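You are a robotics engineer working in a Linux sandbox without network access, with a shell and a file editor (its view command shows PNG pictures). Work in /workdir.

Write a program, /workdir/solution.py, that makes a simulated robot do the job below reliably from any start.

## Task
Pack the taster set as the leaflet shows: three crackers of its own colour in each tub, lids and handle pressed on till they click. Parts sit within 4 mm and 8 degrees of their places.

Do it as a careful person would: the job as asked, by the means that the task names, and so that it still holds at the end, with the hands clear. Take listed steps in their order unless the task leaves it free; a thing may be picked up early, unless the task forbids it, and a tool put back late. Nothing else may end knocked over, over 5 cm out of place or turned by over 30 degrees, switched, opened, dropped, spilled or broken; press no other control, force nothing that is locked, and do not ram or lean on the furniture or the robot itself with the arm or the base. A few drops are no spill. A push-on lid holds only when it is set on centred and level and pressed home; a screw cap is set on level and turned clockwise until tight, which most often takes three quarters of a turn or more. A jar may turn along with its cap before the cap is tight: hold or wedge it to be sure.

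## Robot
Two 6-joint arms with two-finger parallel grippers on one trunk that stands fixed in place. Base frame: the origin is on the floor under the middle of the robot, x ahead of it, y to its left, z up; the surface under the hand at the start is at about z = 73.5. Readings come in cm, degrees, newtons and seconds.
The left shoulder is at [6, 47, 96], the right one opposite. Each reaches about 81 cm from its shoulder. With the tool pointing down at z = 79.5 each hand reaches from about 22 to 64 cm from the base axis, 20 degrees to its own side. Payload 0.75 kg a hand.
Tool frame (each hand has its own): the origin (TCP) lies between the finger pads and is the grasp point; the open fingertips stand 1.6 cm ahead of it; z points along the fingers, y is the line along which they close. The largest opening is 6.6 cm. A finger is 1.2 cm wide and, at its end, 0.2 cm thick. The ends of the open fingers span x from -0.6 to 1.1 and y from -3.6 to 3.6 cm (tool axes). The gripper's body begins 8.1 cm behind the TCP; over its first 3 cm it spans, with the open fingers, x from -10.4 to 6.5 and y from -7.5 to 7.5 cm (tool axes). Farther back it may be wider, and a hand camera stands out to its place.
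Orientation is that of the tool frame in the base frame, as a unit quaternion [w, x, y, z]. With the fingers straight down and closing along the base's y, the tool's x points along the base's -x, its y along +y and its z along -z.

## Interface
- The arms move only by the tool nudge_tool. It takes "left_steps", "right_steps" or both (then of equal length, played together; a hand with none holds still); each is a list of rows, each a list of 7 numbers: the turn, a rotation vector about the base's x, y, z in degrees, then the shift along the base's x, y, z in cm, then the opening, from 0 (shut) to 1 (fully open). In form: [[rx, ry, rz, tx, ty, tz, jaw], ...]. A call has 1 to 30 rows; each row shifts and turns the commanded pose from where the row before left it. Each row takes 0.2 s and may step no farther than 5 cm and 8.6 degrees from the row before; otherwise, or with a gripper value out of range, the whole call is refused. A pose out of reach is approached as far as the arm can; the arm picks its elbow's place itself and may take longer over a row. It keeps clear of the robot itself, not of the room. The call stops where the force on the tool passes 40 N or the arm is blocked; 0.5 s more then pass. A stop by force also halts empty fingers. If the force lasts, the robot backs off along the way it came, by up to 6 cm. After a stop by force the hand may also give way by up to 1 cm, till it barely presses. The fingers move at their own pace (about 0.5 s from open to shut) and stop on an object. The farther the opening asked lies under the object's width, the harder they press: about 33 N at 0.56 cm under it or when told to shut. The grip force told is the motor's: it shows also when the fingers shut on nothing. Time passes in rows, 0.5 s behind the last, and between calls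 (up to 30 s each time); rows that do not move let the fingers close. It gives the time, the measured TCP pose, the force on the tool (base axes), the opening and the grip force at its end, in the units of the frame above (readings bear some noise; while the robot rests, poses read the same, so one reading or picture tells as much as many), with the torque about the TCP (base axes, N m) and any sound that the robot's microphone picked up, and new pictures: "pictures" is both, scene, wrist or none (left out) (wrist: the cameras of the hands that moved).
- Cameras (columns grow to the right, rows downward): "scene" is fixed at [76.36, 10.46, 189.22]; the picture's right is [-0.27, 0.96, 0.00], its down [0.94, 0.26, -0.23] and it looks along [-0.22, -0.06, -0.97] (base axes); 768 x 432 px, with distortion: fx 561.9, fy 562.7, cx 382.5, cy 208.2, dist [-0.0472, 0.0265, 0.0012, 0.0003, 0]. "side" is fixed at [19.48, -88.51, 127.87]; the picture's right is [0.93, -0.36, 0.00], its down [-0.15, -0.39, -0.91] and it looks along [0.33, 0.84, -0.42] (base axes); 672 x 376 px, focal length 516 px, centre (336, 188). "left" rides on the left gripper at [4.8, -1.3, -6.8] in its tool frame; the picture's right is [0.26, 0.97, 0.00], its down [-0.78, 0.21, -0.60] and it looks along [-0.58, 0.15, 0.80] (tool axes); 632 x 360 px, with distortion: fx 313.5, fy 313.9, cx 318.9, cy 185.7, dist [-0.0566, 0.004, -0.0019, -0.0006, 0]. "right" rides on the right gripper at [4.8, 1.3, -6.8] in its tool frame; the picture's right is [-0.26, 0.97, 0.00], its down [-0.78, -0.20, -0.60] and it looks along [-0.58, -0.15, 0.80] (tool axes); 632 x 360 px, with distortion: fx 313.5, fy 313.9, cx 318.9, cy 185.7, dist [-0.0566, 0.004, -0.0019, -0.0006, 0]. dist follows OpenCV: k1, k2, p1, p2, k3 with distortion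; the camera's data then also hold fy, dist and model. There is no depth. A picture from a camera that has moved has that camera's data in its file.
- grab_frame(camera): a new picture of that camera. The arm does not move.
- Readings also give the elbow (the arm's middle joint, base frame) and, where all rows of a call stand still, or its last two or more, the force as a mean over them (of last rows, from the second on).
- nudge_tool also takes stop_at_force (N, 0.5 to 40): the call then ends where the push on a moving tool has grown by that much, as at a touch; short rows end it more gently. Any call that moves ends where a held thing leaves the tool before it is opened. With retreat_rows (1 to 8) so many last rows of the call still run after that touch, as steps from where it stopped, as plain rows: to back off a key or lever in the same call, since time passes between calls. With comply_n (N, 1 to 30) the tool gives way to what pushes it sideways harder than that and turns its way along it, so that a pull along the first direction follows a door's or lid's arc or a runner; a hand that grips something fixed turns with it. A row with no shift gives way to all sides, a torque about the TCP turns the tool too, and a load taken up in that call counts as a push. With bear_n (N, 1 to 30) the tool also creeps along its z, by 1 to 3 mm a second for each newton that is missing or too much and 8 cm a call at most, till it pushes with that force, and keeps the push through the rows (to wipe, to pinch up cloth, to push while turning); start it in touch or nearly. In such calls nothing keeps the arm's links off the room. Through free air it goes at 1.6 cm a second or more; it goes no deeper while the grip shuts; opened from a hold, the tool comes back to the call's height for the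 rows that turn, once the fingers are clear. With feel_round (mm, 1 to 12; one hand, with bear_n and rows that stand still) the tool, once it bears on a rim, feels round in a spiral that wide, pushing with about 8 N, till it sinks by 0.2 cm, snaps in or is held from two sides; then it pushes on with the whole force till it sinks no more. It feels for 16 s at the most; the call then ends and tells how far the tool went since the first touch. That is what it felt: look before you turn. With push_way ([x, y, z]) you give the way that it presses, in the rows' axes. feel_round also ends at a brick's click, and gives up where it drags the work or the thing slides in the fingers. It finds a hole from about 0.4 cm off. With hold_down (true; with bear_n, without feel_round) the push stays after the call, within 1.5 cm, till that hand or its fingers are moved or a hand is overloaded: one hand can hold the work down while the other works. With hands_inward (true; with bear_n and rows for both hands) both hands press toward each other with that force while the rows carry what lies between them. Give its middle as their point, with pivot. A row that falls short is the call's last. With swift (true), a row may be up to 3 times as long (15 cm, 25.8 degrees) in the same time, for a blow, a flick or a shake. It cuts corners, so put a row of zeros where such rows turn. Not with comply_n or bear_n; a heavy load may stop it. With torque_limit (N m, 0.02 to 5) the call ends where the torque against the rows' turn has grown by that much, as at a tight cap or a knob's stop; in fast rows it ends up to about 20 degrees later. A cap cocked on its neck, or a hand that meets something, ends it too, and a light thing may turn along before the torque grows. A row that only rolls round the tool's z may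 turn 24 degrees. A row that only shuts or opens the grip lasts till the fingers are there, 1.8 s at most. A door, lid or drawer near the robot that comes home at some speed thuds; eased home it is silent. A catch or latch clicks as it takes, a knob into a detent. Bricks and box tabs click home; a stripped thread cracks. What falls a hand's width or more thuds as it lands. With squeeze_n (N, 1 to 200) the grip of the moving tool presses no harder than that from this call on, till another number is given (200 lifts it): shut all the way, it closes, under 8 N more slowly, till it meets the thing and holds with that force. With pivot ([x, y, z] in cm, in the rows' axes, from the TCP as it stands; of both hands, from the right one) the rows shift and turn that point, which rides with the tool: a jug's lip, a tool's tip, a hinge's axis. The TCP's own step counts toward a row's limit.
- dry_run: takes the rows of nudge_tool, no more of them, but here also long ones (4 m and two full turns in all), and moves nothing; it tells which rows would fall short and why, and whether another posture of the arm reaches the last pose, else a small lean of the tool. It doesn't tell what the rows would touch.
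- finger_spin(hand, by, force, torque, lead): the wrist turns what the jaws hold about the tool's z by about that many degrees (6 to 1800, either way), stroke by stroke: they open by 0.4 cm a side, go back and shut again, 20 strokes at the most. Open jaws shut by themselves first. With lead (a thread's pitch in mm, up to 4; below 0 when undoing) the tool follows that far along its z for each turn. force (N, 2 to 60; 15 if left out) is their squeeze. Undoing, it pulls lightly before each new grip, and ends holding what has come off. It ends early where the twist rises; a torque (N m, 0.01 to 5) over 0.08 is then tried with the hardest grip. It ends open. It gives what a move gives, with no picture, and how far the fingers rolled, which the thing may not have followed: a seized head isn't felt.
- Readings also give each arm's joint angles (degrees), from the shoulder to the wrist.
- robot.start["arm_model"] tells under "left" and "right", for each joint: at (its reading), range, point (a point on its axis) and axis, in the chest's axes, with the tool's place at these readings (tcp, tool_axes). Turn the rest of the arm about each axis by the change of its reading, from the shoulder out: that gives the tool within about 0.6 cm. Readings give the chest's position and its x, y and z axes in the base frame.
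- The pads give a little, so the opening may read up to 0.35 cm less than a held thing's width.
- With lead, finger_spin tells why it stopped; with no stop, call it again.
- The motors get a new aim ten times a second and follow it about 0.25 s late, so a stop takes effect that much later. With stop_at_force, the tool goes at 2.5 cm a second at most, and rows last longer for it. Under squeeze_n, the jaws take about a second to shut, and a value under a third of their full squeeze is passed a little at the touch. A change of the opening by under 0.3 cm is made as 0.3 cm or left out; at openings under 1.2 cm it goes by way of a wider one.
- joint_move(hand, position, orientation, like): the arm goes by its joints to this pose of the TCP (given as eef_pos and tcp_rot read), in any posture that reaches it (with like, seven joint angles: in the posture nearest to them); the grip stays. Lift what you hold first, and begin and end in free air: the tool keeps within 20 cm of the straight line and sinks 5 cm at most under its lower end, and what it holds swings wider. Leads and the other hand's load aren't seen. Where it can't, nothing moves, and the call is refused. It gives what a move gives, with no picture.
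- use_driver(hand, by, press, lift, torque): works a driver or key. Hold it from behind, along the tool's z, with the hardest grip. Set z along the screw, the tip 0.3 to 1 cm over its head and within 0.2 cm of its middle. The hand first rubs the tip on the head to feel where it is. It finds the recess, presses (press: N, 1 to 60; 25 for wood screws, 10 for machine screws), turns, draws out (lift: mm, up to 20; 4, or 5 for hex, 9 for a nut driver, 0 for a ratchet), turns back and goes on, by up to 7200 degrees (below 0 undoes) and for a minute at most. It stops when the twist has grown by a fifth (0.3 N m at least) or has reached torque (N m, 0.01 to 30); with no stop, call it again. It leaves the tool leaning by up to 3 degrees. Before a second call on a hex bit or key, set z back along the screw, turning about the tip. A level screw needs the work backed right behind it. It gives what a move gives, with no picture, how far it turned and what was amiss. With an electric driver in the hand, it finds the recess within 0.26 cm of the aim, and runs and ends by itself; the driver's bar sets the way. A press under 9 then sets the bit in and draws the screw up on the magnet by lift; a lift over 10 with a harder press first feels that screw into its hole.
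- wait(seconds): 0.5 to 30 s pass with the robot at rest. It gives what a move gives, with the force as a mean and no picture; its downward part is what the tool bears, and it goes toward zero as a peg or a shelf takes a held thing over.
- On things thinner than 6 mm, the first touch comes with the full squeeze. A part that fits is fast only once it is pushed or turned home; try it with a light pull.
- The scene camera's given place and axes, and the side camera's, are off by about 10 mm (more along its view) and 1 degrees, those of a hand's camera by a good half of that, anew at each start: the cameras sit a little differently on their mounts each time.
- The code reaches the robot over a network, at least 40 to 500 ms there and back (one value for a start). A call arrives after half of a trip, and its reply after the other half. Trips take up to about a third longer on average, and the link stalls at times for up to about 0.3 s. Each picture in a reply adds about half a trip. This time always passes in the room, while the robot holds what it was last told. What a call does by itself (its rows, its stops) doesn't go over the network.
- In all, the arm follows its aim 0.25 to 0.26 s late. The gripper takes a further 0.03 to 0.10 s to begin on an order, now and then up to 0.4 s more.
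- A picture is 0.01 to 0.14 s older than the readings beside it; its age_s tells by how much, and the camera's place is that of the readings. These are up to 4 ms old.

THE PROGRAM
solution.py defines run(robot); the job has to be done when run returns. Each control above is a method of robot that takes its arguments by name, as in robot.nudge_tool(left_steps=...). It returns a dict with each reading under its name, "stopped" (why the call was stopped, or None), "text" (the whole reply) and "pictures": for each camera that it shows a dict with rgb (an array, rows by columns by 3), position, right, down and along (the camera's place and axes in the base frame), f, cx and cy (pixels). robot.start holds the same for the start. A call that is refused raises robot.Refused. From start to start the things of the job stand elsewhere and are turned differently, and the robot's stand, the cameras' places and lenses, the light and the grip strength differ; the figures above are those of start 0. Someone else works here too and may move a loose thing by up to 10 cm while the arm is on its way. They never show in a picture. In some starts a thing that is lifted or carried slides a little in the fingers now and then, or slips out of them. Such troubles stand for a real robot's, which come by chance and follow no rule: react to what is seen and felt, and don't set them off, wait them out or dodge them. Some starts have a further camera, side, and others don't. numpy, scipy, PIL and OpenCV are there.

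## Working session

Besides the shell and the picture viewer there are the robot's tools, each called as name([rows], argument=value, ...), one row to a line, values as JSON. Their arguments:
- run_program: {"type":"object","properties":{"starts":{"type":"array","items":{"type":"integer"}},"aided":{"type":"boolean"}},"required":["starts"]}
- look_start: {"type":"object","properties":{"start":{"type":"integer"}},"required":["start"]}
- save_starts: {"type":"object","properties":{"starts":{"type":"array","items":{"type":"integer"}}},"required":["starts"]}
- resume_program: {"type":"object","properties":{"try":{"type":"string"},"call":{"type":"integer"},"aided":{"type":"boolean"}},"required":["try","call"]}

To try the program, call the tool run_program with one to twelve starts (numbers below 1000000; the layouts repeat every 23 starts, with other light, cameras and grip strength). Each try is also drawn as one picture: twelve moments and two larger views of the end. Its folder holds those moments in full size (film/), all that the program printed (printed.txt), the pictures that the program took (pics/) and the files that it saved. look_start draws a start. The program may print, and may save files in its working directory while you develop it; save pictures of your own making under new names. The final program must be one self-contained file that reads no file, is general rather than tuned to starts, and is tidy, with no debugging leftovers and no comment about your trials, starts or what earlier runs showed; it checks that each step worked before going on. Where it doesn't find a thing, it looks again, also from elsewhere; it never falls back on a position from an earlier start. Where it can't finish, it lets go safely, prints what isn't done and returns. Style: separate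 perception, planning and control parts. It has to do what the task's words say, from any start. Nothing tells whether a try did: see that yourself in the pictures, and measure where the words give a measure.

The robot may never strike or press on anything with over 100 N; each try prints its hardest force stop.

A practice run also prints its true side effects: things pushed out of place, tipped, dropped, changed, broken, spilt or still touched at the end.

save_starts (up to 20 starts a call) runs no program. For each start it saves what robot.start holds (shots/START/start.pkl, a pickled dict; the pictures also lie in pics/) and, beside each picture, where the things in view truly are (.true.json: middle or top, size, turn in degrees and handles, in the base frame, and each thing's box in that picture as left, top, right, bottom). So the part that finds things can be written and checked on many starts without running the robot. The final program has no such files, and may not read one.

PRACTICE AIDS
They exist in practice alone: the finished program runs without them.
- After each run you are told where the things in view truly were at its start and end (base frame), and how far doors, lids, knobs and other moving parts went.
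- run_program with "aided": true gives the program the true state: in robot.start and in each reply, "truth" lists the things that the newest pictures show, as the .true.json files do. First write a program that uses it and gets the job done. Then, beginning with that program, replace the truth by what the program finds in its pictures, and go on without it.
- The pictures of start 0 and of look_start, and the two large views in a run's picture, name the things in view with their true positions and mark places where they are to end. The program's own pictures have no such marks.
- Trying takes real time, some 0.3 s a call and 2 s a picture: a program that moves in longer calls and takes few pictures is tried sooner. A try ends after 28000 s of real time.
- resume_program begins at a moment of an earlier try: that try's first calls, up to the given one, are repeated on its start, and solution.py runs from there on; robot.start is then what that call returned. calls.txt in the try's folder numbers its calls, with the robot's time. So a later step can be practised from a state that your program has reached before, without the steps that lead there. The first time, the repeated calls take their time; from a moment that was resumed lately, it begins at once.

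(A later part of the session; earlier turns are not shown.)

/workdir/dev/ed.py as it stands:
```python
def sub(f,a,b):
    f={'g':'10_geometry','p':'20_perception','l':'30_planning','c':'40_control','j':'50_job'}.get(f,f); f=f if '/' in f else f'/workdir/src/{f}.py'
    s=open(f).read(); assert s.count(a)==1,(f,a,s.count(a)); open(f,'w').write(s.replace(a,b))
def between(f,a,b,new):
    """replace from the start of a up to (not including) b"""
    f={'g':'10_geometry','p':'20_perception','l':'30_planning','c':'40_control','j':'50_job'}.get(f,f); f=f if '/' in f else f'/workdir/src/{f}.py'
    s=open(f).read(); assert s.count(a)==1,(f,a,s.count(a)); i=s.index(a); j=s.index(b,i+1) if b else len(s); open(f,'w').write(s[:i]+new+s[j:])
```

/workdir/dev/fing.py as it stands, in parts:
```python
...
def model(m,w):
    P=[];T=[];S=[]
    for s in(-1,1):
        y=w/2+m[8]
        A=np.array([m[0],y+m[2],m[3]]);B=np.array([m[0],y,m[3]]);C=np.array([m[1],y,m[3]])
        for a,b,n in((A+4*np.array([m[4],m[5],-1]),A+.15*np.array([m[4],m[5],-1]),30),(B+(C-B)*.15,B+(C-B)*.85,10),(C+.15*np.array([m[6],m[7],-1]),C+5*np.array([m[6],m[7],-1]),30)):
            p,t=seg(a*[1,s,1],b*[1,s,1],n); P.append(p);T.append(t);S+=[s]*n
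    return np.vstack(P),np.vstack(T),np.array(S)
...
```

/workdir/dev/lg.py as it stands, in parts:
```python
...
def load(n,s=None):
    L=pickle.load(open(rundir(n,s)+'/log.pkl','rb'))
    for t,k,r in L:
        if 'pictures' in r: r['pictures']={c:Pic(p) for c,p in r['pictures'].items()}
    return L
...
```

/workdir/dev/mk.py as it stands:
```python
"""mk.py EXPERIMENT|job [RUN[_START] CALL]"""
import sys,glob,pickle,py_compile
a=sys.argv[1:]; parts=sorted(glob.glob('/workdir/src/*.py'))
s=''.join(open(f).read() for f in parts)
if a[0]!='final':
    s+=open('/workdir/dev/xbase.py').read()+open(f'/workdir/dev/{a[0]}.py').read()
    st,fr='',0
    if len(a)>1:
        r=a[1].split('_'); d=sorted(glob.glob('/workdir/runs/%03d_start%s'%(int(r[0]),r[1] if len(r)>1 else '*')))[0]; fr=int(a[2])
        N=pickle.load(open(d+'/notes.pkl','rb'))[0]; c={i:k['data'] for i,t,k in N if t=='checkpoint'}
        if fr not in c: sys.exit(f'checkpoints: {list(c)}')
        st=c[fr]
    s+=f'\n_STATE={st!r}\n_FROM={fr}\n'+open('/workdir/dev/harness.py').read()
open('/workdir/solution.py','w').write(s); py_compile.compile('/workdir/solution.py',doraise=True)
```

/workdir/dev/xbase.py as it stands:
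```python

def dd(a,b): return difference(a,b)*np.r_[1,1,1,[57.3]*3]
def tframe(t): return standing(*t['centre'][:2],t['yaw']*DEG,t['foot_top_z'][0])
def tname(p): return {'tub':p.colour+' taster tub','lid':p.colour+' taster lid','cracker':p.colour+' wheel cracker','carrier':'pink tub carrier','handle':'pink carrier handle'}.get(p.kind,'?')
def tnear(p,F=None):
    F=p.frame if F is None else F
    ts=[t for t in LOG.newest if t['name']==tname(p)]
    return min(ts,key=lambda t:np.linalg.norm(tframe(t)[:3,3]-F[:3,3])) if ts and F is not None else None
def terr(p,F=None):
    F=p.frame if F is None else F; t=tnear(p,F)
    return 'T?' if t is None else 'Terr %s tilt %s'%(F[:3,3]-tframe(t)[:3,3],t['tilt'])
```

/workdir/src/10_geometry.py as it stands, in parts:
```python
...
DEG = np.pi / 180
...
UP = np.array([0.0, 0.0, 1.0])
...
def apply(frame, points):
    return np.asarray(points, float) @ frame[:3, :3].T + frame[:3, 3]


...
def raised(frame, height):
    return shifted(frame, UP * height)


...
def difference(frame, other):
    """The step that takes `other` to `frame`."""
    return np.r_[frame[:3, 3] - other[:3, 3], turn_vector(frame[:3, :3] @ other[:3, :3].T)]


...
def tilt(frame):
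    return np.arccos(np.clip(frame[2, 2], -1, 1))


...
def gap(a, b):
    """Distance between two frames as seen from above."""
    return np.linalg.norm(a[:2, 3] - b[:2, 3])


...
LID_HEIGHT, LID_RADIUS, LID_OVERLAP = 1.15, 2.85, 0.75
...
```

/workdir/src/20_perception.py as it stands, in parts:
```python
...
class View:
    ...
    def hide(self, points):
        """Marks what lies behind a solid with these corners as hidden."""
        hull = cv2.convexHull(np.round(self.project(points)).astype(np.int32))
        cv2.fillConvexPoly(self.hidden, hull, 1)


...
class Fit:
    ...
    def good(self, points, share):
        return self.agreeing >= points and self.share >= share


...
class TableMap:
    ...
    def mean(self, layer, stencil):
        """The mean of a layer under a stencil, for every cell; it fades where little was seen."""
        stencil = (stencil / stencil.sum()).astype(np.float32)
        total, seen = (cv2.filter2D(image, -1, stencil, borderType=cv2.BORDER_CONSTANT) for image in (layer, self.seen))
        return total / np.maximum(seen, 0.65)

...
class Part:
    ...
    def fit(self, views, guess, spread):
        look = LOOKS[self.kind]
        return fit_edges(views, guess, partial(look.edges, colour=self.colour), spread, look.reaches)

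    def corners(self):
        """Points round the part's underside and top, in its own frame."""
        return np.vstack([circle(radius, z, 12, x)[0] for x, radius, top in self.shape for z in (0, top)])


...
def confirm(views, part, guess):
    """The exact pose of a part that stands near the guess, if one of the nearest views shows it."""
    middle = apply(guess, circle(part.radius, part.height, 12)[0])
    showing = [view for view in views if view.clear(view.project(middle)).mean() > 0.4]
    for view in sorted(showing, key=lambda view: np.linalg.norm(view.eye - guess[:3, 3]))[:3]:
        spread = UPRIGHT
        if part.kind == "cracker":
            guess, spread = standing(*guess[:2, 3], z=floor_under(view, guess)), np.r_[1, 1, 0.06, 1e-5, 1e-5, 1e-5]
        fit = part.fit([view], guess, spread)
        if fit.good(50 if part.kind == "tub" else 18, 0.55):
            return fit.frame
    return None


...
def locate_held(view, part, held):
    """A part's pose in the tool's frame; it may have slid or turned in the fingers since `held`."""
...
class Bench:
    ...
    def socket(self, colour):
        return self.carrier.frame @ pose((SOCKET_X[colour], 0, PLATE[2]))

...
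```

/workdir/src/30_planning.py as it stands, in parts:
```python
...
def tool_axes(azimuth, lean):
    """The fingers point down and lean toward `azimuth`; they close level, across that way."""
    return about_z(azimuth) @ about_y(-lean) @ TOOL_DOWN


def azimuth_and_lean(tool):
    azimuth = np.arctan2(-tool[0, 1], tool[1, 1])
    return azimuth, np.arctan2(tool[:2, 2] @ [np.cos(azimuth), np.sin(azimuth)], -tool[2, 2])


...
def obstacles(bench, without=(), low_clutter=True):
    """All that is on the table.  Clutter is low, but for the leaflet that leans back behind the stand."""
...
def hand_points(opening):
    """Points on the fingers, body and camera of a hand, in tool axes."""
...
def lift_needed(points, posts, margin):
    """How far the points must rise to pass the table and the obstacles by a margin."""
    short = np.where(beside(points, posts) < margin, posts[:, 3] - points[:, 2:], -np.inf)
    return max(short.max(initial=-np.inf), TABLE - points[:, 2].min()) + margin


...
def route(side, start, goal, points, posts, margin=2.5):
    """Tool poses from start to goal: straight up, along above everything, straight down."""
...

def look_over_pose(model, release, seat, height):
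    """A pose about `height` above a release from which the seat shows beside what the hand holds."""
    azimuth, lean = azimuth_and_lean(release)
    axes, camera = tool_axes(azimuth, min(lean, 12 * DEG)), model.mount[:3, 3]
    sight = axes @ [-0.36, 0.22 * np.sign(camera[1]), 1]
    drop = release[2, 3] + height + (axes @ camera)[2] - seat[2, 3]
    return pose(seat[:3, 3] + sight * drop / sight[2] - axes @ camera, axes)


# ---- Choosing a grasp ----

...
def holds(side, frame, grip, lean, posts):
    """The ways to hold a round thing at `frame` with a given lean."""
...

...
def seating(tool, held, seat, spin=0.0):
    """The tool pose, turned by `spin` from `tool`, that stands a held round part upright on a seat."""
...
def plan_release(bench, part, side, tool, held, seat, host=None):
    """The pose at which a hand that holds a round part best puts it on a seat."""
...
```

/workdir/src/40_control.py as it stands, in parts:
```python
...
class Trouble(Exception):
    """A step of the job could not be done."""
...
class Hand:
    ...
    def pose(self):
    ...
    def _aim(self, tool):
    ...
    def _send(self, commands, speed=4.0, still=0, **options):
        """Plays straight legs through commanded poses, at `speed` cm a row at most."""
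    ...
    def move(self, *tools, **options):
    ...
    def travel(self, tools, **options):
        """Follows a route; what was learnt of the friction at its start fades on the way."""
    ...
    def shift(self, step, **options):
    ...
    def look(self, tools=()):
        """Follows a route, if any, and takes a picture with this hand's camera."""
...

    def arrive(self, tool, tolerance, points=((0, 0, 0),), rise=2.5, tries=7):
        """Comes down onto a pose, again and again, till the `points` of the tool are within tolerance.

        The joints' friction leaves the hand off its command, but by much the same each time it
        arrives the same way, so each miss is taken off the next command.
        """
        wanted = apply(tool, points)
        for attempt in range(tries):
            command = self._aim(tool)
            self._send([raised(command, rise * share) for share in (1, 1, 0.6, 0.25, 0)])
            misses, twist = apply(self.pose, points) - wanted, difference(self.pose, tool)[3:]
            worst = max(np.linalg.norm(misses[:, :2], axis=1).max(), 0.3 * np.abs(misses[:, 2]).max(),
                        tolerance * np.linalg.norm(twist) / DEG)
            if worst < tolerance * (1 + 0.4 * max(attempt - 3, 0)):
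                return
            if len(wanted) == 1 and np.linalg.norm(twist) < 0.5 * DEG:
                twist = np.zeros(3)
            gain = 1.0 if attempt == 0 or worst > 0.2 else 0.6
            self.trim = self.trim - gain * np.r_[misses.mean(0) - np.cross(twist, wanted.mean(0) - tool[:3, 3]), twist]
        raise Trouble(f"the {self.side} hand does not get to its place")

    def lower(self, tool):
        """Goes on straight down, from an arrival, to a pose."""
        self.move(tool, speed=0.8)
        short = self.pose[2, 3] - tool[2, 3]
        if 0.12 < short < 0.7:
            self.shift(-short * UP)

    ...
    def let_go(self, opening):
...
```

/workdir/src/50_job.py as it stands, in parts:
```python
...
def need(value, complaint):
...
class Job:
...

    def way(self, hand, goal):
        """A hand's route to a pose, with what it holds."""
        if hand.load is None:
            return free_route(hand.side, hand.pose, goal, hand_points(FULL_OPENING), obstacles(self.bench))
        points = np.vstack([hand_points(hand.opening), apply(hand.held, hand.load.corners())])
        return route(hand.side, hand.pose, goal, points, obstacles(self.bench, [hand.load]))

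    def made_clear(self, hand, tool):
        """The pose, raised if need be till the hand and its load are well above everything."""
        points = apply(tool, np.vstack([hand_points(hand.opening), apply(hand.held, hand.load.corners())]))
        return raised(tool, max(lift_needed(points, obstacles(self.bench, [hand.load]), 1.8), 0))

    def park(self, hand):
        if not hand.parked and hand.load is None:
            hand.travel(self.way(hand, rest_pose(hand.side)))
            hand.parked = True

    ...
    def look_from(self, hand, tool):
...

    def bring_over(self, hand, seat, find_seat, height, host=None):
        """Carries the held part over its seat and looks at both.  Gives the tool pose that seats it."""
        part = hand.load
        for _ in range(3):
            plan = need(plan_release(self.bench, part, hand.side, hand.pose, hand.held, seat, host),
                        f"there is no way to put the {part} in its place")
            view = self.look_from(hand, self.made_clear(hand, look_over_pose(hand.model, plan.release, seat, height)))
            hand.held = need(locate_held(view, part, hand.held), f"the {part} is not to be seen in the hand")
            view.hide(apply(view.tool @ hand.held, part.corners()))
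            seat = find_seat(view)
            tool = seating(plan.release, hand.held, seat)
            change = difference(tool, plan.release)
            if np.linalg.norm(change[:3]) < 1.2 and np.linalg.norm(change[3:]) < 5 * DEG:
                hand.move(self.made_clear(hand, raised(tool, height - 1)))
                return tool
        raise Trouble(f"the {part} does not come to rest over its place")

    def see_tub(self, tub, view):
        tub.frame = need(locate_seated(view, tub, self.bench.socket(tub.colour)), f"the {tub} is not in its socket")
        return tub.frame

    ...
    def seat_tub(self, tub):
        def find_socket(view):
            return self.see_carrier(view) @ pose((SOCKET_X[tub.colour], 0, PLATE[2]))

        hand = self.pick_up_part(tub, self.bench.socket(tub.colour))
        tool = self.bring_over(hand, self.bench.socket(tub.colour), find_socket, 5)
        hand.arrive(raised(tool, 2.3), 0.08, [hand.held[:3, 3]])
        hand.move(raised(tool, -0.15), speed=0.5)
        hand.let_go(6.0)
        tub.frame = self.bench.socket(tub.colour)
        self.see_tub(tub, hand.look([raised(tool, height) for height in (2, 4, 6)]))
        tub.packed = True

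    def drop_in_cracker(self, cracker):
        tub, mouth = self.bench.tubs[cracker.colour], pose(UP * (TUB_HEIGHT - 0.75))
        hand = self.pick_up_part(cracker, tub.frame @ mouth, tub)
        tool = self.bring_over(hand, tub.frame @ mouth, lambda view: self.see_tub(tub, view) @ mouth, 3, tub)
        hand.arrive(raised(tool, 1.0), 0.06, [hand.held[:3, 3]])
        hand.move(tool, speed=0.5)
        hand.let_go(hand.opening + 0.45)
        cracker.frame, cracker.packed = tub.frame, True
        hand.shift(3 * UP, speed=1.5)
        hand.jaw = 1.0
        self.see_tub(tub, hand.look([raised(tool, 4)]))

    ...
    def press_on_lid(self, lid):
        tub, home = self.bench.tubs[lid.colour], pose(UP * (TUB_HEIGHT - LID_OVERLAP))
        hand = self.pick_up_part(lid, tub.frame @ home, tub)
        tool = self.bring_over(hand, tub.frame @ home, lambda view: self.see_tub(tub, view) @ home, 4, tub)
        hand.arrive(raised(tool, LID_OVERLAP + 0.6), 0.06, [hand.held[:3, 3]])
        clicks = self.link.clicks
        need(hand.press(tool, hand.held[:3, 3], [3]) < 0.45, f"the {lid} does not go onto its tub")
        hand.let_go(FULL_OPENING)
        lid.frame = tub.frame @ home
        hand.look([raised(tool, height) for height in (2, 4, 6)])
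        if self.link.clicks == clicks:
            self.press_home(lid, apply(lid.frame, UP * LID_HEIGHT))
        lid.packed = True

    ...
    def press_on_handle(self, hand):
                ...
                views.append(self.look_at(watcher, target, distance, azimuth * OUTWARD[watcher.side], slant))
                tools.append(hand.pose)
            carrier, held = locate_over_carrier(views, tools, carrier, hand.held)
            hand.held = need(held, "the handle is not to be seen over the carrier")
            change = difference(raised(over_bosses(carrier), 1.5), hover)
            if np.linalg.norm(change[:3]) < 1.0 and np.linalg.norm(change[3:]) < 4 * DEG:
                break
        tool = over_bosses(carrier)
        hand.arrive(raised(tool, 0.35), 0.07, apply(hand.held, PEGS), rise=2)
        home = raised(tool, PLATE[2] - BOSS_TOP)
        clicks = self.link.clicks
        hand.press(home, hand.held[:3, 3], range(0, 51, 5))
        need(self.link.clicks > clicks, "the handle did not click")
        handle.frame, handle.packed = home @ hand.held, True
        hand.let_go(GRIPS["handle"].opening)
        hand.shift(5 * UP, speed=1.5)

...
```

```bash
cd /workdir; python - <<'E'
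import sys; sys.path.insert(0,'dev')
from ed import *
between('c','    def arrive(self','    def lower(self','''    def arrive(self, tool, tolerance, points=((0, 0, 0),), rise=2.5):
        """Comes down onto a pose, again and again, till the `points` of the tool are within tolerance.

        The joints' friction leaves the hand off its command, but by much the same each time it
        arrives the same way, so each miss is taken off the next command.  What is left is scatter.
        """
        wanted = apply(tool, points)
        for attempt in range(8):
            command = self._aim(tool)
            self._send([raised(command, rise * share) for share in (1, 1, 0.6, 0.25, 0)])
            misses, twist = apply(self.pose, points) - wanted, difference(self.pose, tool)[3:]
            worst = max(np.linalg.norm(misses[:, :2], axis=1).max(), 0.4 * np.abs(misses[:, 2]).max(),
                        tolerance * np.linalg.norm(twist) / (1.2 * DEG))
            if worst < tolerance + 0.035 * max(attempt - 1, 0):
                return
            if len(wanted) == 1 and np.linalg.norm(twist) < 0.7 * DEG:
                twist = np.zeros(3)
            gain = 1.0 if attempt == 0 or worst > 0.4 else 0.55
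            self.trim = self.trim - gain * np.r_[misses.mean(0) - np.cross(twist, wanted.mean(0) - tool[:3, 3]), twist]
        raise Trouble(f"the {self.side} hand does not get to its place")

''')
between('l','def look_over_pose','# ---- Choosing a grasp','''def look_over_poses(model, release, seat, height):
    """Poses about `height` above a release from which the seat shows beside what the hand holds."""
    azimuth, lean = azimuth_and_lean(release)
    axes, camera = tool_axes(azimuth, min(lean, 12 * DEG)), model.mount[:3, 3]
    drop = release[2, 3] + height + (axes @ camera)[2] - seat[2, 3]
    sights = [axes @ [back, aside * np.sign(camera[1]), 1] for back, aside in ((-0.36, 0.22), (-0.25, 0.3), (-0.3, -0.5))]
    return [pose(seat[:3, 3] + sight * drop / sight[2] - axes @ camera, axes) for sight in sights]


''')
sub('p','''        if fit.good(50 if part.kind == "tub" else 18, 0.55):''','''        if fit.good(50 if part.kind == "tub" else 18, 0.55) and gap(fit.frame, guess) < 2.5:''')
between('j','    def made_clear','    def park(','''    def made_clear(self, hand, tool):
        """The pose, raised if need be till the hand and its load are well above everything."""
        points = apply(tool, np.vstack([hand_points(hand.opening), apply(hand.held, hand.load.corners())]))
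        return raised(tool, max(lift_needed(points, obstacles(self.bench, [hand.load]), 1.5), 0))

''')
sub('j','''        return route(hand.side, hand.pose, goal, points, obstacles(self.bench, [hand.load]))''','''        return route(hand.side, hand.pose, goal, points, obstacles(self.bench, [hand.load]), margin)''')
sub('j','''    def way(self, hand, goal):''','''    def way(self, hand, goal, margin=2.0):''')
between('j','    def bring_over','    def see_tub','''    def see_load(self, hand, view):
        """Notes how the held part lies in the fingers, and says by how much that has changed."""
        part, before = hand.load, hand.held
        hand.held = need(locate_held(view, part, hand.held), f"the {part} is not to be seen in the hand")
        view.hide(apply(view.tool @ hand.held, part.corners()))
        return np.linalg.norm(apply(hand.held, part.corners()) - apply(before, part.corners()), axis=1).max()

    def bring_over(self, hand, seat, find_seat, heights, host=None):
        """Carries the held part to just above its seat.  Gives the tool pose that seats it.

        `heights` are those for looking at the seat and for the last stop above it.
        """
        part = hand.load
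        for _ in range(5):
            plan = need(plan_release(self.bench, part, hand.side, hand.pose, hand.held, seat, host),
                        f"there is no way to put the {part} in its place")
            tools = [self.made_clear(hand, tool) for tool in look_over_poses(hand.model, plan.release, seat, heights[0])]
            view = self.look_from(hand, min(tools, key=lambda tool: round(tool[2, 3] - tools[0][2, 3])))
            self.see_load(hand, view)
            seat = find_seat(view)
            tool = seating(plan.release, hand.held, seat)
            change = difference(tool, plan.release)
            if np.linalg.norm(change[:3]) < 1.5 and np.linalg.norm(change[3:]) < 6 * DEG:
                hand.travel(self.way(hand, raised(tool, heights[1] + 1.5), 1.2))
                hand.arrive(raised(tool, heights[1]), 0.1, [hand.held[:3, 3]])
                if self.see_load(hand, hand.look()) < 0.35:
                    return tool
        raise Trouble(f"the {part} does not come to rest over its place")

''')
sub('j','''        part = hand.load
        for spot in free_spots''','''        part = hand.load
        hand.shift(2 * UP, speed=1)
        self.see_load(hand, hand.look())
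        for spot in free_spots''')
sub('j','''        tool = self.bring_over(hand, self.bench.socket(tub.colour), find_socket, 5)
        hand.arrive(raised(tool, 2.3), 0.08, [hand.held[:3, 3]])
        hand.move(raised(tool, -0.15), speed=0.5)
        hand.let_go(6.0)
''','''        for _ in range(4):
            tool = self.bring_over(hand, self.bench.socket(tub.colour), find_socket, (4, 2.2))
            hand.move(raised(tool, 0.9), speed=0.5)
            if hand.pose[2, 3] < tool[2, 3] + 1.35:
                hand.move(raised(tool, -0.1), speed=0.5)
                self.see_load(hand, hand.look())
                off = difference(hand.pose @ hand.held, tool @ hand.held)
                if np.linalg.norm(off[:3]) < 0.7 and tilt(hand.pose @ hand.held) < 7 * DEG:
                    break
            hand.move(raised(tool, 3.5), speed=1)
        else:
            raise Trouble(f"the {tub} does not go into its socket")
        hand.let_go(6.0)
''')
sub('j','''@ mouth, 3, tub)
        hand.arrive(raised(tool, 1.0), 0.06, [hand.held[:3, 3]])
''','''@ mouth, (3, 1.2), tub)
''')
sub('j','''@ home, 4, tub)
        hand.arrive(raised(tool, LID_OVERLAP + 0.6), 0.06, [hand.held[:3, 3]])
''','''@ home, (4, 1.25), tub)
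''')
sub('j','hand.arrive(raised(tool, 0.35), 0.07,','hand.arrive(raised(tool, 0.35), 0.1,')
E
python dev/mk.py job
```

```text
(no output)
```

run_program(starts=[2,3,5,8,9,10,11,12,13,14,16,17], aided=true)

```text
start 2: the program ran to its end; ended at 587 s after 304 calls; force stops 0; side effects: tt orange on the floor; tt green is still touched; picture: runs/024_start2/film.png
truly, at the start (base frame, cm): pink tub carrier middle [56.3, 2.2, 74.7], turned -90.0 degrees; green taster tub middle [57.0, -27.7, 77.1], turned 166.0 degrees; green wheel cracker middle [51.9, 37.4, 74.7], turned -131.0 degrees; green wheel cracker middle [58.1, 26.0, 74.7], turned 141.0 degrees; green wheel cracker middle [62.5, 43.4, 74.7], turned -87.0 degrees; orange taster tub middle [38.5, -12.7, 77.1], turned 55.0 degrees; orange wheel cracker middle [52.7, 26.0, 74.7], turned -95.0 degrees; orange wheel cracker middle [57.1, 43.1, 74.7], turned 88.0 degrees; orange wheel cracker middle [63.2, 32.2, 74.7], turned 71.0 degrees; red taster tub middle [45.0, 5.6, 77.1], turned -104.0 degrees; red wheel cracker middle [51.5, 42.5, 74.7], turned 85.0 degrees; red wheel cracker middle [57.7, 32.1, 74.7], turned -13.0 degrees; red wheel cracker middle [62.7, 37.5, 74.7], turned 174.0 degrees; green taster lid middle [59.4, -36.5, 74.1], turned -2.0 degrees; orange taster lid middle [57.2, -19.0, 74.1], turned -131.0 degrees; red taster lid middle [39.0, -22.8, 74.1], turned -151.0 degrees
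truly, at the end (base frame, cm): pink tub carrier middle [31.4, 6.0, 74.7], turned -102.0 degrees; green taster tub middle [33.2, 14.5, 78.2], turned -169.0 degrees; green wheel cracker middle [33.2, 14.4, 77.3], turned 157.0 degrees; green wheel cracker middle [33.0, 13.1, 76.2], turned 117.0 degrees; green wheel cracker middle [35.3, 15.7, 84.5], turned -132.0 degrees; orange taster tub middle [20.8, 6.3, 75.9], turned -167.0 degrees; orange wheel cracker middle [8.9, 14.5, 5.4], turned 10.0 degrees; orange wheel cracker middle [57.1, 43.1, 74.7], turned 88.0 degrees; orange wheel cracker middle [-72.7, 35.6, 0.8], turned -166.0 degrees; red taster tub middle [20.1, 33.6, 75.9], turned 160.0 degrees; red wheel cracker middle [51.5, 42.5, 74.7], turned 85.0 degrees; red wheel cracker middle [20.9, 40.5, 74.3], turned -153.0 degrees; red wheel cracker middle [29.1, 63.4, 74.3], turned 155.0 degrees; green taster lid middle [59.4, -36.5, 74.1], turned -2.0 degrees; orange taster lid middle [57.2, -19.0, 74.1], turned -131.0 degrees; red taster lid middle [39.0, -22.8, 74.1], turned -151.0 degrees
-0.01  0.06  0.03] tilt 0
[239] stock green cracker None; orange cracker None; red cracker ([81.9, 50.2], 31.4); green lid ([59.2, -36.6], 0.2); orange lid ([57.3, -19.1], 0.1); red lid ([38.8, -22.9], 0.2) stand (array([65.6,  4. ]), 84)
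[239] Packing the green cracker: the green cracker is not to be seen.
[244] !! None thud, thud
[257]   carrier [-0.19  0.09  0.05  0.11  0.94  4.  ] (157 0.99) Terr [0.01 0.09 0.05] tilt 0
[257] stock green cracker ([62.5, 43.4], 0.0); orange cracker ([57.2, 43.2], 0.1); red cracker ([51.5, 42.6], 0.1); green lid ([59.2, -36.6], 0.3); orange lid ([57.3, -19.1], 0.1); red lid ([38.8, -22.8], 0.2) stand (array([65.6,  4. ]), 84)
[257]   plan left cost 0.1 lean 8 az -0>-0
[259]   find green cracker [-0.02  0.04 -0.  ] (38 0.95) Terr [-0.01  0.08 -0.01] tilt 0
[263]   find green cracker [ 0.01  0.03 -0.  ] (27 0.68) Terr [ 0.    0.11 -0.01] tilt 0
[266]   grip 2.9 4.4 at [ 0.11  0.03  0.07  0.11  0.15 -0.08]
[267]   held [-0.05 -0.09  0.01 -1.26 -0.19  0.13] (20 0.80) Terr [1.71 2.01 7.78] tilt 49
[267]   seated green tub [-0.34 -0.3   0.01  0.14 -0.15  0.  ] False (14 0.14) Terr [-0.62 -1.65  1.01] tilt 49
[267] Packing the green cracker: the green tub is not in its socket.
[269]   held [-0.    0.02  0.01 -1.27 -0.19  0.08] (21 0.81) Terr [1.37 2.33 9.11] tilt 49
[273]   let go green cracker [41.92 20.91 73.44] F [-8.7, 5.1, 9.1] w 2.9
[292]   carrier [-0.03  0.04 -0.01  0.14  0.24  3.28] (126 0.81) Terr [ 0.17  0.04 -0.01] tilt 0
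[292] stock green cracker ([42.0, 21.0], 0.2); orange cracker ([57.1, 43.2], 0.2); red cracker ([51.5, 42.6], 0.1); green lid ([59.2, -36.6], 0.2); orange lid ([57.3, -19.1], 0.1); red lid ([38.8, -22.9], 0.2) stand (array([65.6,  4. ]), 84)
[292]   plan left cost 0.0 lean 0 az 0>-0
[294]   find green cracker [-0.03  0.   -0.  ] (36 0.90) Terr [ 0.1   0.09 -0.  ] tilt 0
[297]   find green cracker [ 0.04  0.04 -0.01] (34 0.85) Terr [ 0.14  0.13 -0.01] tilt 0
[301]   grip 2.88 4.0 at [ 0.13 -0.13 -0.06 -0.09 -0.19  0.05]
[302]   held [-0.02 -0.09 -0.02 -1.91 -0.61 -0.06] (22 0.81) Terr [-0.03  0.12  0.09] tilt 0
[302]   seated green tub [ 0.38  0.24 -0.02  0.21 -0.08 -0.  ] False (15 0.19) Terr [ 0.34 -1.16  0.98] tilt 49
[302] Packing the green cracker: the green tub is not in its socket.
[302] NOT DONE the green cracker could not be packed
[303]   IN [('gtu', [-1.5, -0.0, 4.7], 49), ('gcr', [-1.4, 0.0, 3.8], 49), ('gcr', [-0.0, 0.1, 2.7], 49), ('gcr', [-3.1, 1.8, 11.1], 0)]
[304] real s 751 cpu 32

start 3: the program ran to its end; ended at 178 s after 73 calls; force stops 0; side effects: none; picture: runs/024_start3/film.png
truly, at the start (base frame, cm): pink tub carrier middle [45.4, 13.1, 74.7], turned 174.0 degrees; green taster tub middle [43.7, -32.6, 77.1], turned 169.0 degrees; green wheel cracker middle [43.3, 36.8, 74.7], turned -114.0 degrees; green wheel cracker middle [52.6, 27.7, 74.7], turned 159.0 degrees; green wheel cracker middle [51.6, 45.6, 74.7], turned -69.0 degrees; orange taster tub middle [49.3, 1.6, 77.1], turned -83.0 degrees; orange wheel cracker middle [47.5, 26.1, 74.7], turned -78.0 degrees; orange wheel cracker middle [46.6, 43.8, 74.7], turned 105.0 degrees; orange wheel cracker middle [55.6, 35.1, 74.7], turned 89.0 degrees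; red taster tub middle [56.2, -9.1, 77.1], turned 132.0 degrees; red wheel cracker middle [41.4, 41.5, 74.7], turned 102.0 degrees; red wheel cracker middle [50.4, 33.4, 74.7], turned 4.0 degrees; red wheel cracker middle [53.6, 40.1, 74.7], turned -169.0 degrees; green taster lid middle [47.1, -41.7, 74.1], turned -176.0 degrees; orange taster lid middle [54.2, -21.9, 74.1], turned 34.0 degrees; red taster lid middle [59.7, -32.1, 74.1], turned 144.0 degrees
truly, at the end (base frame, cm): pink tub carrier middle [29.0, 3.5, 74.7], turned 90.0 degrees; green taster tub middle [43.7, -32.6, 77.1], turned 169.0 degrees; green wheel cracker middle [43.3, 36.8, 74.7], turned -114.0 degrees; green wheel cracker middle [52.6, 27.7, 74.7], turned 159.0 degrees; green wheel cracker middle [51.6, 45.6, 74.7], turned -69.0 degrees; orange taster tub middle [46.6, -3.4, 75.9], turned -31.0 degrees; orange wheel cracker middle [47.5, 26.1, 74.7], turned -78.0 degrees; orange wheel cracker middle [46.6, 43.8, 74.7], turned 105.0 degrees; orange wheel cracker middle [55.6, 35.1, 74.7], turned 89.0 degrees; red taster tub middle [29.0, 12.0, 78.1], turned -178.0 degrees; red wheel cracker middle [41.4, 41.5, 74.7], turned 102.0 degrees; red wheel cracker middle [50.4, 33.4, 74.7], turned 4.0 degrees; red wheel cracker middle [53.6, 40.1, 74.7], turned -169.0 degrees; green taster lid middle [47.1, -41.7, 74.1], turned -176.0 degrees; orange taster lid middle [54.2, -21.9, 74.1], turned 34.0 degrees; red taster lid middle [59.7, -32.1, 74.1], turned 144.0 degrees
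ost 0.2 lean 0 az 34>-27
[26]   carrier [-0.05  0.04  0.07 -0.27  0.14  0.01] (270 0.91) Terr [-0.1  -0.03  0.07] tilt 0
[30]   carrier [-0.02 -0.02  0.06 -0.32  0.11  0.03] (234 0.86) Terr [-0.12 -0.05  0.06] tilt 0
[33]   grip 5.74 23.1 at [ 0.06 -0.03 -0.07 -0.15 -0.09 -0.25]
[36]   let go pink carrier [28.94  3.54 73.53] F [-0.7, 1.5, 5.7] w 5.74
[38]   carrier [-0.16  0.31  0.03  0.04  0.16  0.43] (357 0.95) Terr [-0.16  0.05  0.03] tilt 0
[39]   carrier [ 0.03 -0.03  0.02 -0.23  0.31 -0.14] (368 0.94) Terr [-0.13  0.02  0.02] tilt 0
[40]   carrier [ 0.03 -0.06 -0.02 -0.18  0.4  -0.07] (285 0.95) Terr [-0.08 -0.05 -0.02] tilt 0
[41]   carrier [ 0.02  0.04  0.07 -0.01  0.08 -0.07] (371 0.94) Terr [-0.12  0.06  0.07] tilt 0
[41] calibrated left [-0.64 -0.46  0.43  1.55 -0.27 -2.36] [ 0.    0.01 -0.02 -0.09  0.06 -0.  ] res [0.9 0.4 0.9 1.1 1.1 1.3 0.5 1.6 1.5 0.6 1.  1.2 1. ]
[43]   carrier [-0.13  0.05  0.02  0.61  0.49  0.11] (366 0.93) Terr [-0.26  0.07  0.02] tilt 0
[44]   carrier [ 0.02 -0.06  0.06  0.34  0.03  0.01] (397 0.95) Terr [-0.23 -0.13  0.06] tilt 0
[45]   carrier [-0.04 -0.02 -0.04  0.29  0.75 -0.04] (320 0.96) Terr [-0.27 -0.11 -0.04] tilt 0
[45] calibrated right [-0.28 -0.33  0.75 -0.29  0.85 -0.88] [ 0.   -0.    0.   -0.01 -0.11  0.  ] res [0.9 0.3 0.9 1.3 1.1 1.  1.4 1.9 1.9 1.  1.  1.2 1.1 1.7 1.9 1.8]
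[45] CHECKPOINT red tub
[45]   plan right cost 1.0 lean 24 az 0>12
[46]   find red tub [-0.2  -0.11  0.08] (161 0.91) Terr [-0.28 -0.26 -0.1 ] tilt 0
[49]   find red tub [0.01 0.   0.04] (168 0.97) Terr [-0.27 -0.26 -0.06] tilt 0
[52]   grip 4.74 9.7 at [-0.13 -0.07 -0.11 -0.02 -0.09  0.1 ]
[53]   held [-0.14 -0.03  0.03 -0.11 -0.8   0.05] (114 0.84) Terr [-0.28 -0.85  0.71] tilt 12
[53]   carrier [0.01 0.03 0.01 0.61 0.33 0.01] (63 0.93) Terr [-0.22 -0.07  0.01] tilt 0
[56]   arrive 2 [-0.   -0.    0.05] [-0.03 -0.04 -0.06]
[57]   held None (11 0.08) Terr [0.06 1.03 0.59] tilt 46
[57] Packing the red tub: the red tub is not to be seen in the hand.
[62]   held None (6 0.05) Terr [-0.02  0.85  0.61] tilt 48
[62] Packing the red tub: the red tub is not to be seen in the hand.
[67]   held None (15 0.12) Terr [-0.01  0.91  0.53] tilt 48
[67] Packing the red tub: the red tub is not to be seen in the hand.
[72]   held None (9 0.07) Terr [-0.04  0.86  0.61] tilt 48
[72] Packing the red tub: the red tub is not to be seen in the hand.
[72] NOT DONE the red tub could not be packed
[73]   IN [('rtu', [1.3, 0.0, 4.6], 71)]
[73] real s 207 cpu 14

start 5: the program ran to its end; ended at 160 s after 78 calls; force stops 0; side effects: none; picture: runs/024_start5/film.png
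truly, at the start (base frame, cm): pink tub carrier middle [41.2, -6.8, 74.7], turned -176.0 degrees; green taster tub middle [64.3, -12.2, 77.1], turned 146.0 degrees; green wheel cracker middle [50.6, 39.3, 74.7], turned -122.0 degrees; green wheel cracker middle [58.5, 29.0, 74.7], turned 151.0 degrees; green wheel cracker middle [60.1, 46.9, 74.7], turned -77.0 degrees; orange taster tub middle [52.1, -41.0, 77.1], turned 174.0 degrees; orange wheel cracker middle [53.2, 28.1, 74.7], turned -86.0 degrees; orange wheel cracker middle [54.9, 45.7, 74.7], turned 97.0 degrees; orange wheel cracker middle [62.6, 35.9, 74.7], turned 81.0 degrees; red taster tub middle [48.1, 13.7, 77.1], turned 129.0 degrees; red wheel cracker middle [49.4, 44.2, 74.7], turned 94.0 degrees; red wheel cracker middle [57.2, 34.9, 74.7], turned -4.0 degrees; red wheel cracker middle [61.3, 41.1, 74.7], turned -177.0 degrees; green taster lid middle [73.2, -22.8, 74.1], turned 39.0 degrees; orange taster lid middle [53.4, -24.4, 74.1], turned 169.0 degrees; red taster lid middle [67.7, -33.1, 74.1], turned -24.0 degrees
truly, at the end (base frame, cm): pink tub carrier middle [29.4, 3.0, 74.7], turned -90.0 degrees; green taster tub middle [29.6, 11.6, 78.1], turned -167.0 degrees; green wheel cracker middle [50.6, 39.3, 74.7], turned -122.0 degrees; green wheel cracker middle [58.5, 29.0, 74.7], turned 151.0 degrees; green wheel cracker middle [60.1, 46.9, 74.7], turned -77.0 degrees; orange taster tub middle [52.1, -41.0, 77.1], turned 174.0 degrees; orange wheel cracker middle [53.2, 28.1, 74.7], turned -86.0 degrees; orange wheel cracker middle [54.9, 45.7, 74.7], turned 97.0 degrees; orange wheel cracker middle [62.6, 35.9, 74.7], turned 81.0 degrees; red taster tub middle [48.1, 13.7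, 77.1], turned 129.0 degrees; red wheel cracker middle [49.4, 44.2, 74.7], turned 94.0 degrees; red wheel cracker middle [57.2, 34.9, 74.7], turned -4.0 degrees; red wheel cracker middle [61.3, 41.1, 74.7], turned -177.0 degrees; green taster lid middle [73.2, -22.8, 74.1], turned 39.0 degrees; orange taster lid middle [53.4, -24.4, 74.1], turned 169.0 degrees; red taster lid middle [67.7, -33.1, 74.1], turned -24.0 degrees
 Terr [-0.51  0.34  0.2 ] tilt 0
[27]   carrier [-0.02  0.01  0.18  0.36  0.13 -0.03] (261 0.91) Terr [-0.53  0.34  0.18] tilt 0
[31]   arrive 4 [ 0.02 -0.13  0.24] [-0.14 -0.05  0.14]
[34]   grip 5.68 23.6 at [ 0.03 -0.17  0.02 -0.23  0.11 -0.02]
[38]   let go pink carrier [29.04  3.24 73.6 ] F [0.4, 1.3, 4.2] w 5.65
[40]   carrier [ 0.03  0.04  0.11  0.07  0.28 -0.22] (416 0.96) Terr [-0.5   0.26  0.11] tilt 0
[41]   carrier [0.01 0.04 0.11 0.25 0.12 0.1 ] (417 0.94) Terr [-0.49  0.3   0.11] tilt 0
[42]   carrier [ 0.03 -0.03  0.12 -0.05 -0.3  -0.08] (379 0.95) Terr [-0.47  0.26  0.12] tilt 0
[43]   carrier [-0.01  0.06  0.02  0.32  0.58  0.  ] (326 0.93) Terr [-0.5   0.34  0.02] tilt 0
[43] calibrated right [-1.06 -1.    0.78  3.48  0.79  1.76] [ 0.    0.03 -0.01 -0.07  0.18  0.  ] res [1.2 0.8 1.5 1.7 1.6 1.7 0.9 1.6 2.5 0.6 1.  1.5 1.8]
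[45]   carrier [-0.01  0.01 -0.04 -0.02  0.04  0.35] (418 0.94) Terr [-0.54  0.28 -0.04] tilt 0
[46]   carrier [ 0.01 -0.02 -0.06 -0.16  0.31  0.18] (350 0.97) Terr [-0.55  0.28 -0.06] tilt 0
[47]   carrier [-0.01 -0.05  0.   -0.1  -0.45  0.12] (406 0.98) Terr [-0.59  0.26  0.  ] tilt 0
[47] calibrated left [-0.2  -0.79  0.5   0.86  1.65  0.3 ] [ 0.    0.01  0.03  0.32 -0.03  0.  ] res [1.3 0.8 1.6 1.4 1.9 1.9 1.2 1.6 2.4 0.7 0.9 1.6 2.  0.8 1.4 1.2]
[47] CHECKPOINT green tub
[47]   plan right cost 2.8 lean 32 az 0>12
[49]   find green tub [-0.18  0.13  0.07] (159 0.89) Terr [-0.45  0.41  0.04] tilt 0
[51]   find green tub [-0.05 -0.05  0.05] (152 0.86) Terr [-0.5   0.36  0.09] tilt 0
[54]   grip 4.73 9.8 at [-0.03 -0.15 -0.29 -0.61  0.63 -0.1 ]
[55]   held [-0.17  0.01  0.1  -0.41 -1.3   0.24] (107 0.78) Terr [-0.78 -0.69  1.17] tilt 19
[55]   carrier [-0.05  0.    0.08 -0.17  0.25 -0.  ] (87 0.87) Terr [-0.64  0.29  0.08] tilt 0
[61]   arrive 5 [ 0.01 -0.04  0.07] [ 0.17 -0.26 -0.25]
[62]   held None (25 0.18) Terr [-0.43  1.46  1.  ] tilt 42
[62] Packing the green tub: the green tub is not to be seen in the hand.
[67]   held None (25 0.19) Terr [-0.45  1.29  0.96] tilt 44
[67] Packing the green tub: the green tub is not to be seen in the hand.
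[72]   held None (23 0.17) Terr [-0.45  1.24  1.03] tilt 44
[72] Packing the green tub: the green tub is not to be seen in the hand.
[77]   held None (26 0.19) Terr [-0.45  1.32  1.  ] tilt 44
[77] Packing the green tub: the green tub is not to be seen in the hand.
[77] NOT DONE the green tub could not be packed
[78]   IN [('gtu', [-1.4, 0.2, 4.6], 57)]
[78] real s 198 cpu 15

start 8: the program ran to its end; ended at 805 s after 425 calls; force stops 0; side effects: none; picture: runs/024_start8/film.png
truly, at the start (base frame, cm): pink tub carrier middle [40.5, -1.8, 74.7], turned -165.0 degrees; green taster tub middle [33.6, -15.5, 77.1], turned 43.0 degrees; green wheel cracker middle [40.0, 30.1, 74.7], turned -120.0 degrees; green wheel cracker middle [48.3, 20.2, 74.7], turned 152.0 degrees; green wheel cracker middle [49.3, 38.0, 74.7], turned -76.0 degrees; orange taster tub middle [57.3, -26.7, 77.1], turned -145.0 degrees; orange wheel cracker middle [43.0, 19.1, 74.7], turned -84.0 degrees; orange wheel cracker middle [44.1, 36.7, 74.7], turned 99.0 degrees; orange wheel cracker middle [52.1, 27.2, 74.7], turned 82.0 degrees; red taster tub middle [47.8, -21.3, 77.1], turned -174.0 degrees; red wheel cracker middle [38.7, 35.1, 74.7], turned 96.0 degrees; red wheel cracker middle [46.7, 26.0, 74.7], turned -2.0 degrees; red wheel cracker middle [50.6, 32.3, 74.7], turned -175.0 degrees; green taster lid middle [59.8, -35.7, 74.1], turned -107.0 degrees; orange taster lid middle [48.1, -38.8, 74.1], turned 133.0 degrees; red taster lid middle [69.5, -25.9, 74.1], turned -3.0 degrees
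truly, at the end (base frame, cm): pink tub carrier middle [27.2, 3.4, 74.7], turned -90.0 degrees; green taster tub middle [27.2, 10.6, 77.8], turned 71.0 degrees; green wheel cracker middle [26.4, 10.9, 77.6], turned -119.0 degrees; green wheel cracker middle [27.1, 11.0, 75.4], turned 115.0 degrees; green wheel cracker middle [28.1, 10.2, 77.6], turned -109.0 degrees; orange taster tub middle [27.2, 3.4, 77.8], turned -98.0 degrees; orange wheel cracker middle [26.9, 3.0, 75.4], turned -95.0 degrees; orange wheel cracker middle [26.9, 2.5, 78.5], turned 39.0 degrees; orange wheel cracker middle [27.4, 4.0, 77.1], turned -86.0 degrees; red taster tub middle [27.1, -3.8, 77.8], turned -148.0 degrees; red wheel cracker middle [26.9, -3.7, 78.7], turned 63.0 degrees; red wheel cracker middle [27.5, -3.9, 75.4], turned -40.0 degrees; red wheel cracker middle [26.7, -3.8, 77.1], turned -159.0 degrees; green taster lid middle [27.2, 10.6, 81.2], turned -52.0 degrees; orange taster lid middle [27.2, 3.4, 81.2], turned -168.0 degrees; red taster lid middle [27.1, -3.8, 81.2], turned 54.0 degrees
rr [-0.11 -0.39  0.12] tilt 0
[368]   grip 5.64 13.2 at [-0.13  0.13 -0.06  0.2   0.04  0.51]
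[369]   held [-0.02  0.02 -0.08 -0.08 -0.09  0.04] (56 0.93) Terr [-0.12 -0.59  1.39] tilt 17
[369]   seated red tub [ 0.05  0.11  0.05  0.09 -0.01 -0.  ] True (124 0.97) Terr [-0.1  -0.16  0.05] tilt 0
[373]   arrive 3 [-0.03  0.01  0.11] [-0.43  0.17  0.18]
[374]   held [-0.03 -0.04  0.07  0.47 -0.46 -0.25] (8 0.12) Terr [-0.   -0.31  0.05] tilt 0
[376]      press [-0.11 -0.04  0.14] [1.1, -1.0, 8.8] 
[376]      press [-0.09 -0.04  0.14] [3.8, 3.3, 3.8] 
[376]   let go red lid [27.06 -3.95 80.77] F [3.8, 3.3, 3.8] w 5.64
[385]      press [-0.02  0.01  0.09] [3.7, 6.4, 15.7] 
[385]      press [ 0.01 -0.01  0.07] [-3.0, -4.1, 17.8] 
[385]      press [-0.02 -0.09 -0.01] [-1.3, -4.9, 23.7] snap
[385]      press [-0.07 -0.12  0.04] [1.5, 0.3, 5.6] 
[386]   IN [('rtu', [-0.0, -0.1, 4.3], 0), ('rcr', [-0.2, -0.4, 5.2], 0), ('rcr', [0.1, 0.3, 1.9], 0), ('rcr', [-0.1, -0.5, 3.6], 0), ('rli', [-0.0, -0.1, 7.7], 0)]
[386] CHECKPOINT pink handle
[386]   plan right cost 0.3 lean 35 az -5>9
[388]   handle True [ 0.1   0.08  0.03 -0.   -0.    0.05] (217 0.92) T?
[388]   plan right cost 0.4 lean 40 az -5>6
[393]   grip 0.86 31.8 at [-0.13  0.13 -0.06  0.2   0.04  0.51]
[398]   handle True [-0.02  0.03 -0.12 -0.19 -0.2   0.42] (115 0.73) T?
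[403]   grip 1.48 32.0 at [ 0.13 -0.01  0.01 -0.08  0.31  0.4 ]
[403]   let go pink handle [41.96 11.86 77.18] F [-3.9, -2.6, 0.6] w 0.86
[412]   handle True [-0.08  0.12 -0.05 -0.48  0.16  0.43] (292 0.63) T?
[414]   arrive 2 [ 0.06 -0.06 -0.02  0.04 -0.06 -0.14] [-0.29  0.02  0.04]
[419]      press [ 0.17 -0.2   0.17] [1.1, -1.2, 9.7] 
[419]      press [ 0.08 -0.22  0.13] [-3.3, 3.9, 9.9] 
[419]      press [ 0.1  -0.22  0.12] [-0.5, 0.2, 15.0] 
[419]      press [ 0.03 -0.17  0.04] [0.7, -1.2, 18.9] snap
[419]      press [ 0.02 -0.16  0.03] [-0.1, -0.2, 2.9] 
[419]   let go pink handle [27.2   3.08 74.19] F [-0.1, -0.2, 2.9] w 1.48
[421]   IN []
[421] PACKED
[424]   IN [('gtu', [0.0, 0.0, 4.3], 0), ('gcr', [-0.3, -0.8, 4.1], 90), ('gcr', [-0.4, -0.1, 1.9], 0), ('gcr', [0.4, 0.9, 4.1], 100), ('otu', [0.0, 0.0, 4.3], 0), ('ocr', [0.4, -0.3, 1.9], 0), ('ocr', [0.9, -0.3, 5.0], 47), ('ocr', [-0.6, 0.2, 3.6], 176), ('rtu', [-0.0, -0.1, 4.3], 0), ('rcr', [-0.1, -0.3, 5.2], 0), ('rcr', [0.1, 0.3, 1.9], 0), ('rcr', [-0.0, -0.5, 3.6], 0), ('gli', [0.0, 0.0, 7.7], 0), ('oli', [0.0, 0.0, 7.7], 0), ('rli', [-0.0, -0.1, 7.7], 0)]
[425] real s 929 cpu 29

start 9: the program ran to its end; ended at 185 s after 94 calls; force stops 0; side effects: none; picture: runs/024_start9/film.png
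truly, at the start (base frame, cm): pink tub carrier middle [55.6, 0.8, 74.7], turned -96.0 degrees; green taster tub middle [35.8, 3.0, 77.1], turned 21.0 degrees; green wheel cracker middle [42.4, 39.7, 74.7], turned -130.0 degrees; green wheel cracker middle [48.7, 28.4, 74.7], turned 142.0 degrees; green wheel cracker middle [52.9, 45.8, 74.7], turned -86.0 degrees; orange taster tub middle [67.3, -29.8, 77.1], turned -76.0 degrees; orange wheel cracker middle [43.3, 28.2, 74.7], turned -94.0 degrees; orange wheel cracker middle [47.6, 45.4, 74.7], turned 88.0 degrees; orange wheel cracker middle [53.8, 34.6, 74.7], turned 72.0 degrees; red taster tub middle [43.2, -5.5, 77.1], turned -9.0 degrees; red wheel cracker middle [41.9, 44.7, 74.7], turned 85.0 degrees; red wheel cracker middle [48.2, 34.4, 74.7], turned -12.0 degrees; red wheel cracker middle [53.2, 39.9, 74.7], turned 175.0 degrees; green taster lid middle [40.0, -18.6, 74.1], turned 119.0 degrees; orange taster lid middle [37.1, -33.0, 74.1], turned 58.0 degrees; red taster lid middle [53.0, -18.6, 74.1], turned 156.0 degrees
truly, at the end (base frame, cm): pink tub carrier middle [26.8, -0.2, 74.7], turned -79.0 degrees; green taster tub middle [25.4, 6.9, 77.8], turned 35.0 degrees; green wheel cracker middle [42.4, 39.7, 74.7], turned -130.0 degrees; green wheel cracker middle [48.7, 28.4, 74.7], turned 142.0 degrees; green wheel cracker middle [52.9, 45.8, 74.7], turned -86.0 degrees; orange taster tub middle [26.2, 0.5, 78.3], turned 48.0 degrees; orange wheel cracker middle [43.3, 28.2, 74.7], turned -94.0 degrees; orange wheel cracker middle [47.6, 45.4, 74.7], turned 88.0 degrees; orange wheel cracker middle [53.8, 34.6, 74.7], turned 72.0 degrees; red taster tub middle [36.2, -4.8, 75.9],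 turned -22.0 degrees; red wheel cracker middle [41.9, 44.7, 74.7], turned 85.0 degrees; red wheel cracker middle [48.2, 34.4, 74.7], turned -12.0 degrees; red wheel cracker middle [53.2, 39.9, 74.7], turned 175.0 degrees; green taster lid middle [40.0, -18.6, 74.1], turned 119.0 degrees; orange taster lid middle [37.1, -33.0, 74.1], turned 58.0 degrees; red taster lid middle [53.0, -18.6, 74.1], turned 156.0 degrees
HECKPOINT green tub
[43]   plan left cost 0.1 lean 0 az 0>24
[44]   find green tub [-0.16 -0.01  0.17] (160 0.99) Terr [ 0.02 -0.25  0.08] tilt 0
[46]   find green tub [0.01 0.01 0.01] (150 0.99) Terr [ 0.03 -0.24  0.08] tilt 0
[50]   grip 4.68 9.5 at [-0.19  0.14  0.02  0.67  0.35 -0.25]
[51]   held [-0.17  0.01  0.03  0.07 -1.41 -0.01] (106 0.91) Terr [ 0.04 -0.19 -0.01] tilt 1
[51]   carrier [-0.    0.01  0.02  0.38 -0.57  0.07] (84 1.00) Terr [ 0.02 -0.17  0.02] tilt 0
[54]   arrive 2 [0.01 0.06 0.01] [ 0.58  0.17 -0.03]
[55]   held [ 0.01 -0.01 -0.01  0.08  0.05 -0.  ] (109 0.94) Terr [ 0.01 -0.12 -0.  ] tilt 1
[58]   held [-0.01 -0.03 -0.01  0.22 -0.16  0.  ] (109 0.95) Terr [-0.01 -0.23  0.05] tilt 1
[58]   let go green tub [25.59  6.77 74.25] F [0.1, 0.9, 7.9] w 4.68
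[60]   seated green tub [-0.02  0.09  0.   -0.22 -0.32 -0.  ] True (137 0.96) Terr [ 0.02 -0.2   0.  ] tilt 0
[60]   IN [('gtu', [-0.1, 0.0, 4.3], 0)]
[60] CHECKPOINT orange tub
[60]   plan right cost 1.4 lean 24 az -0>24
[62]   find orange tub [-0.15 -0.05  0.24] (171 0.97) Terr [-0.28 -0.45  0.1 ] tilt 0
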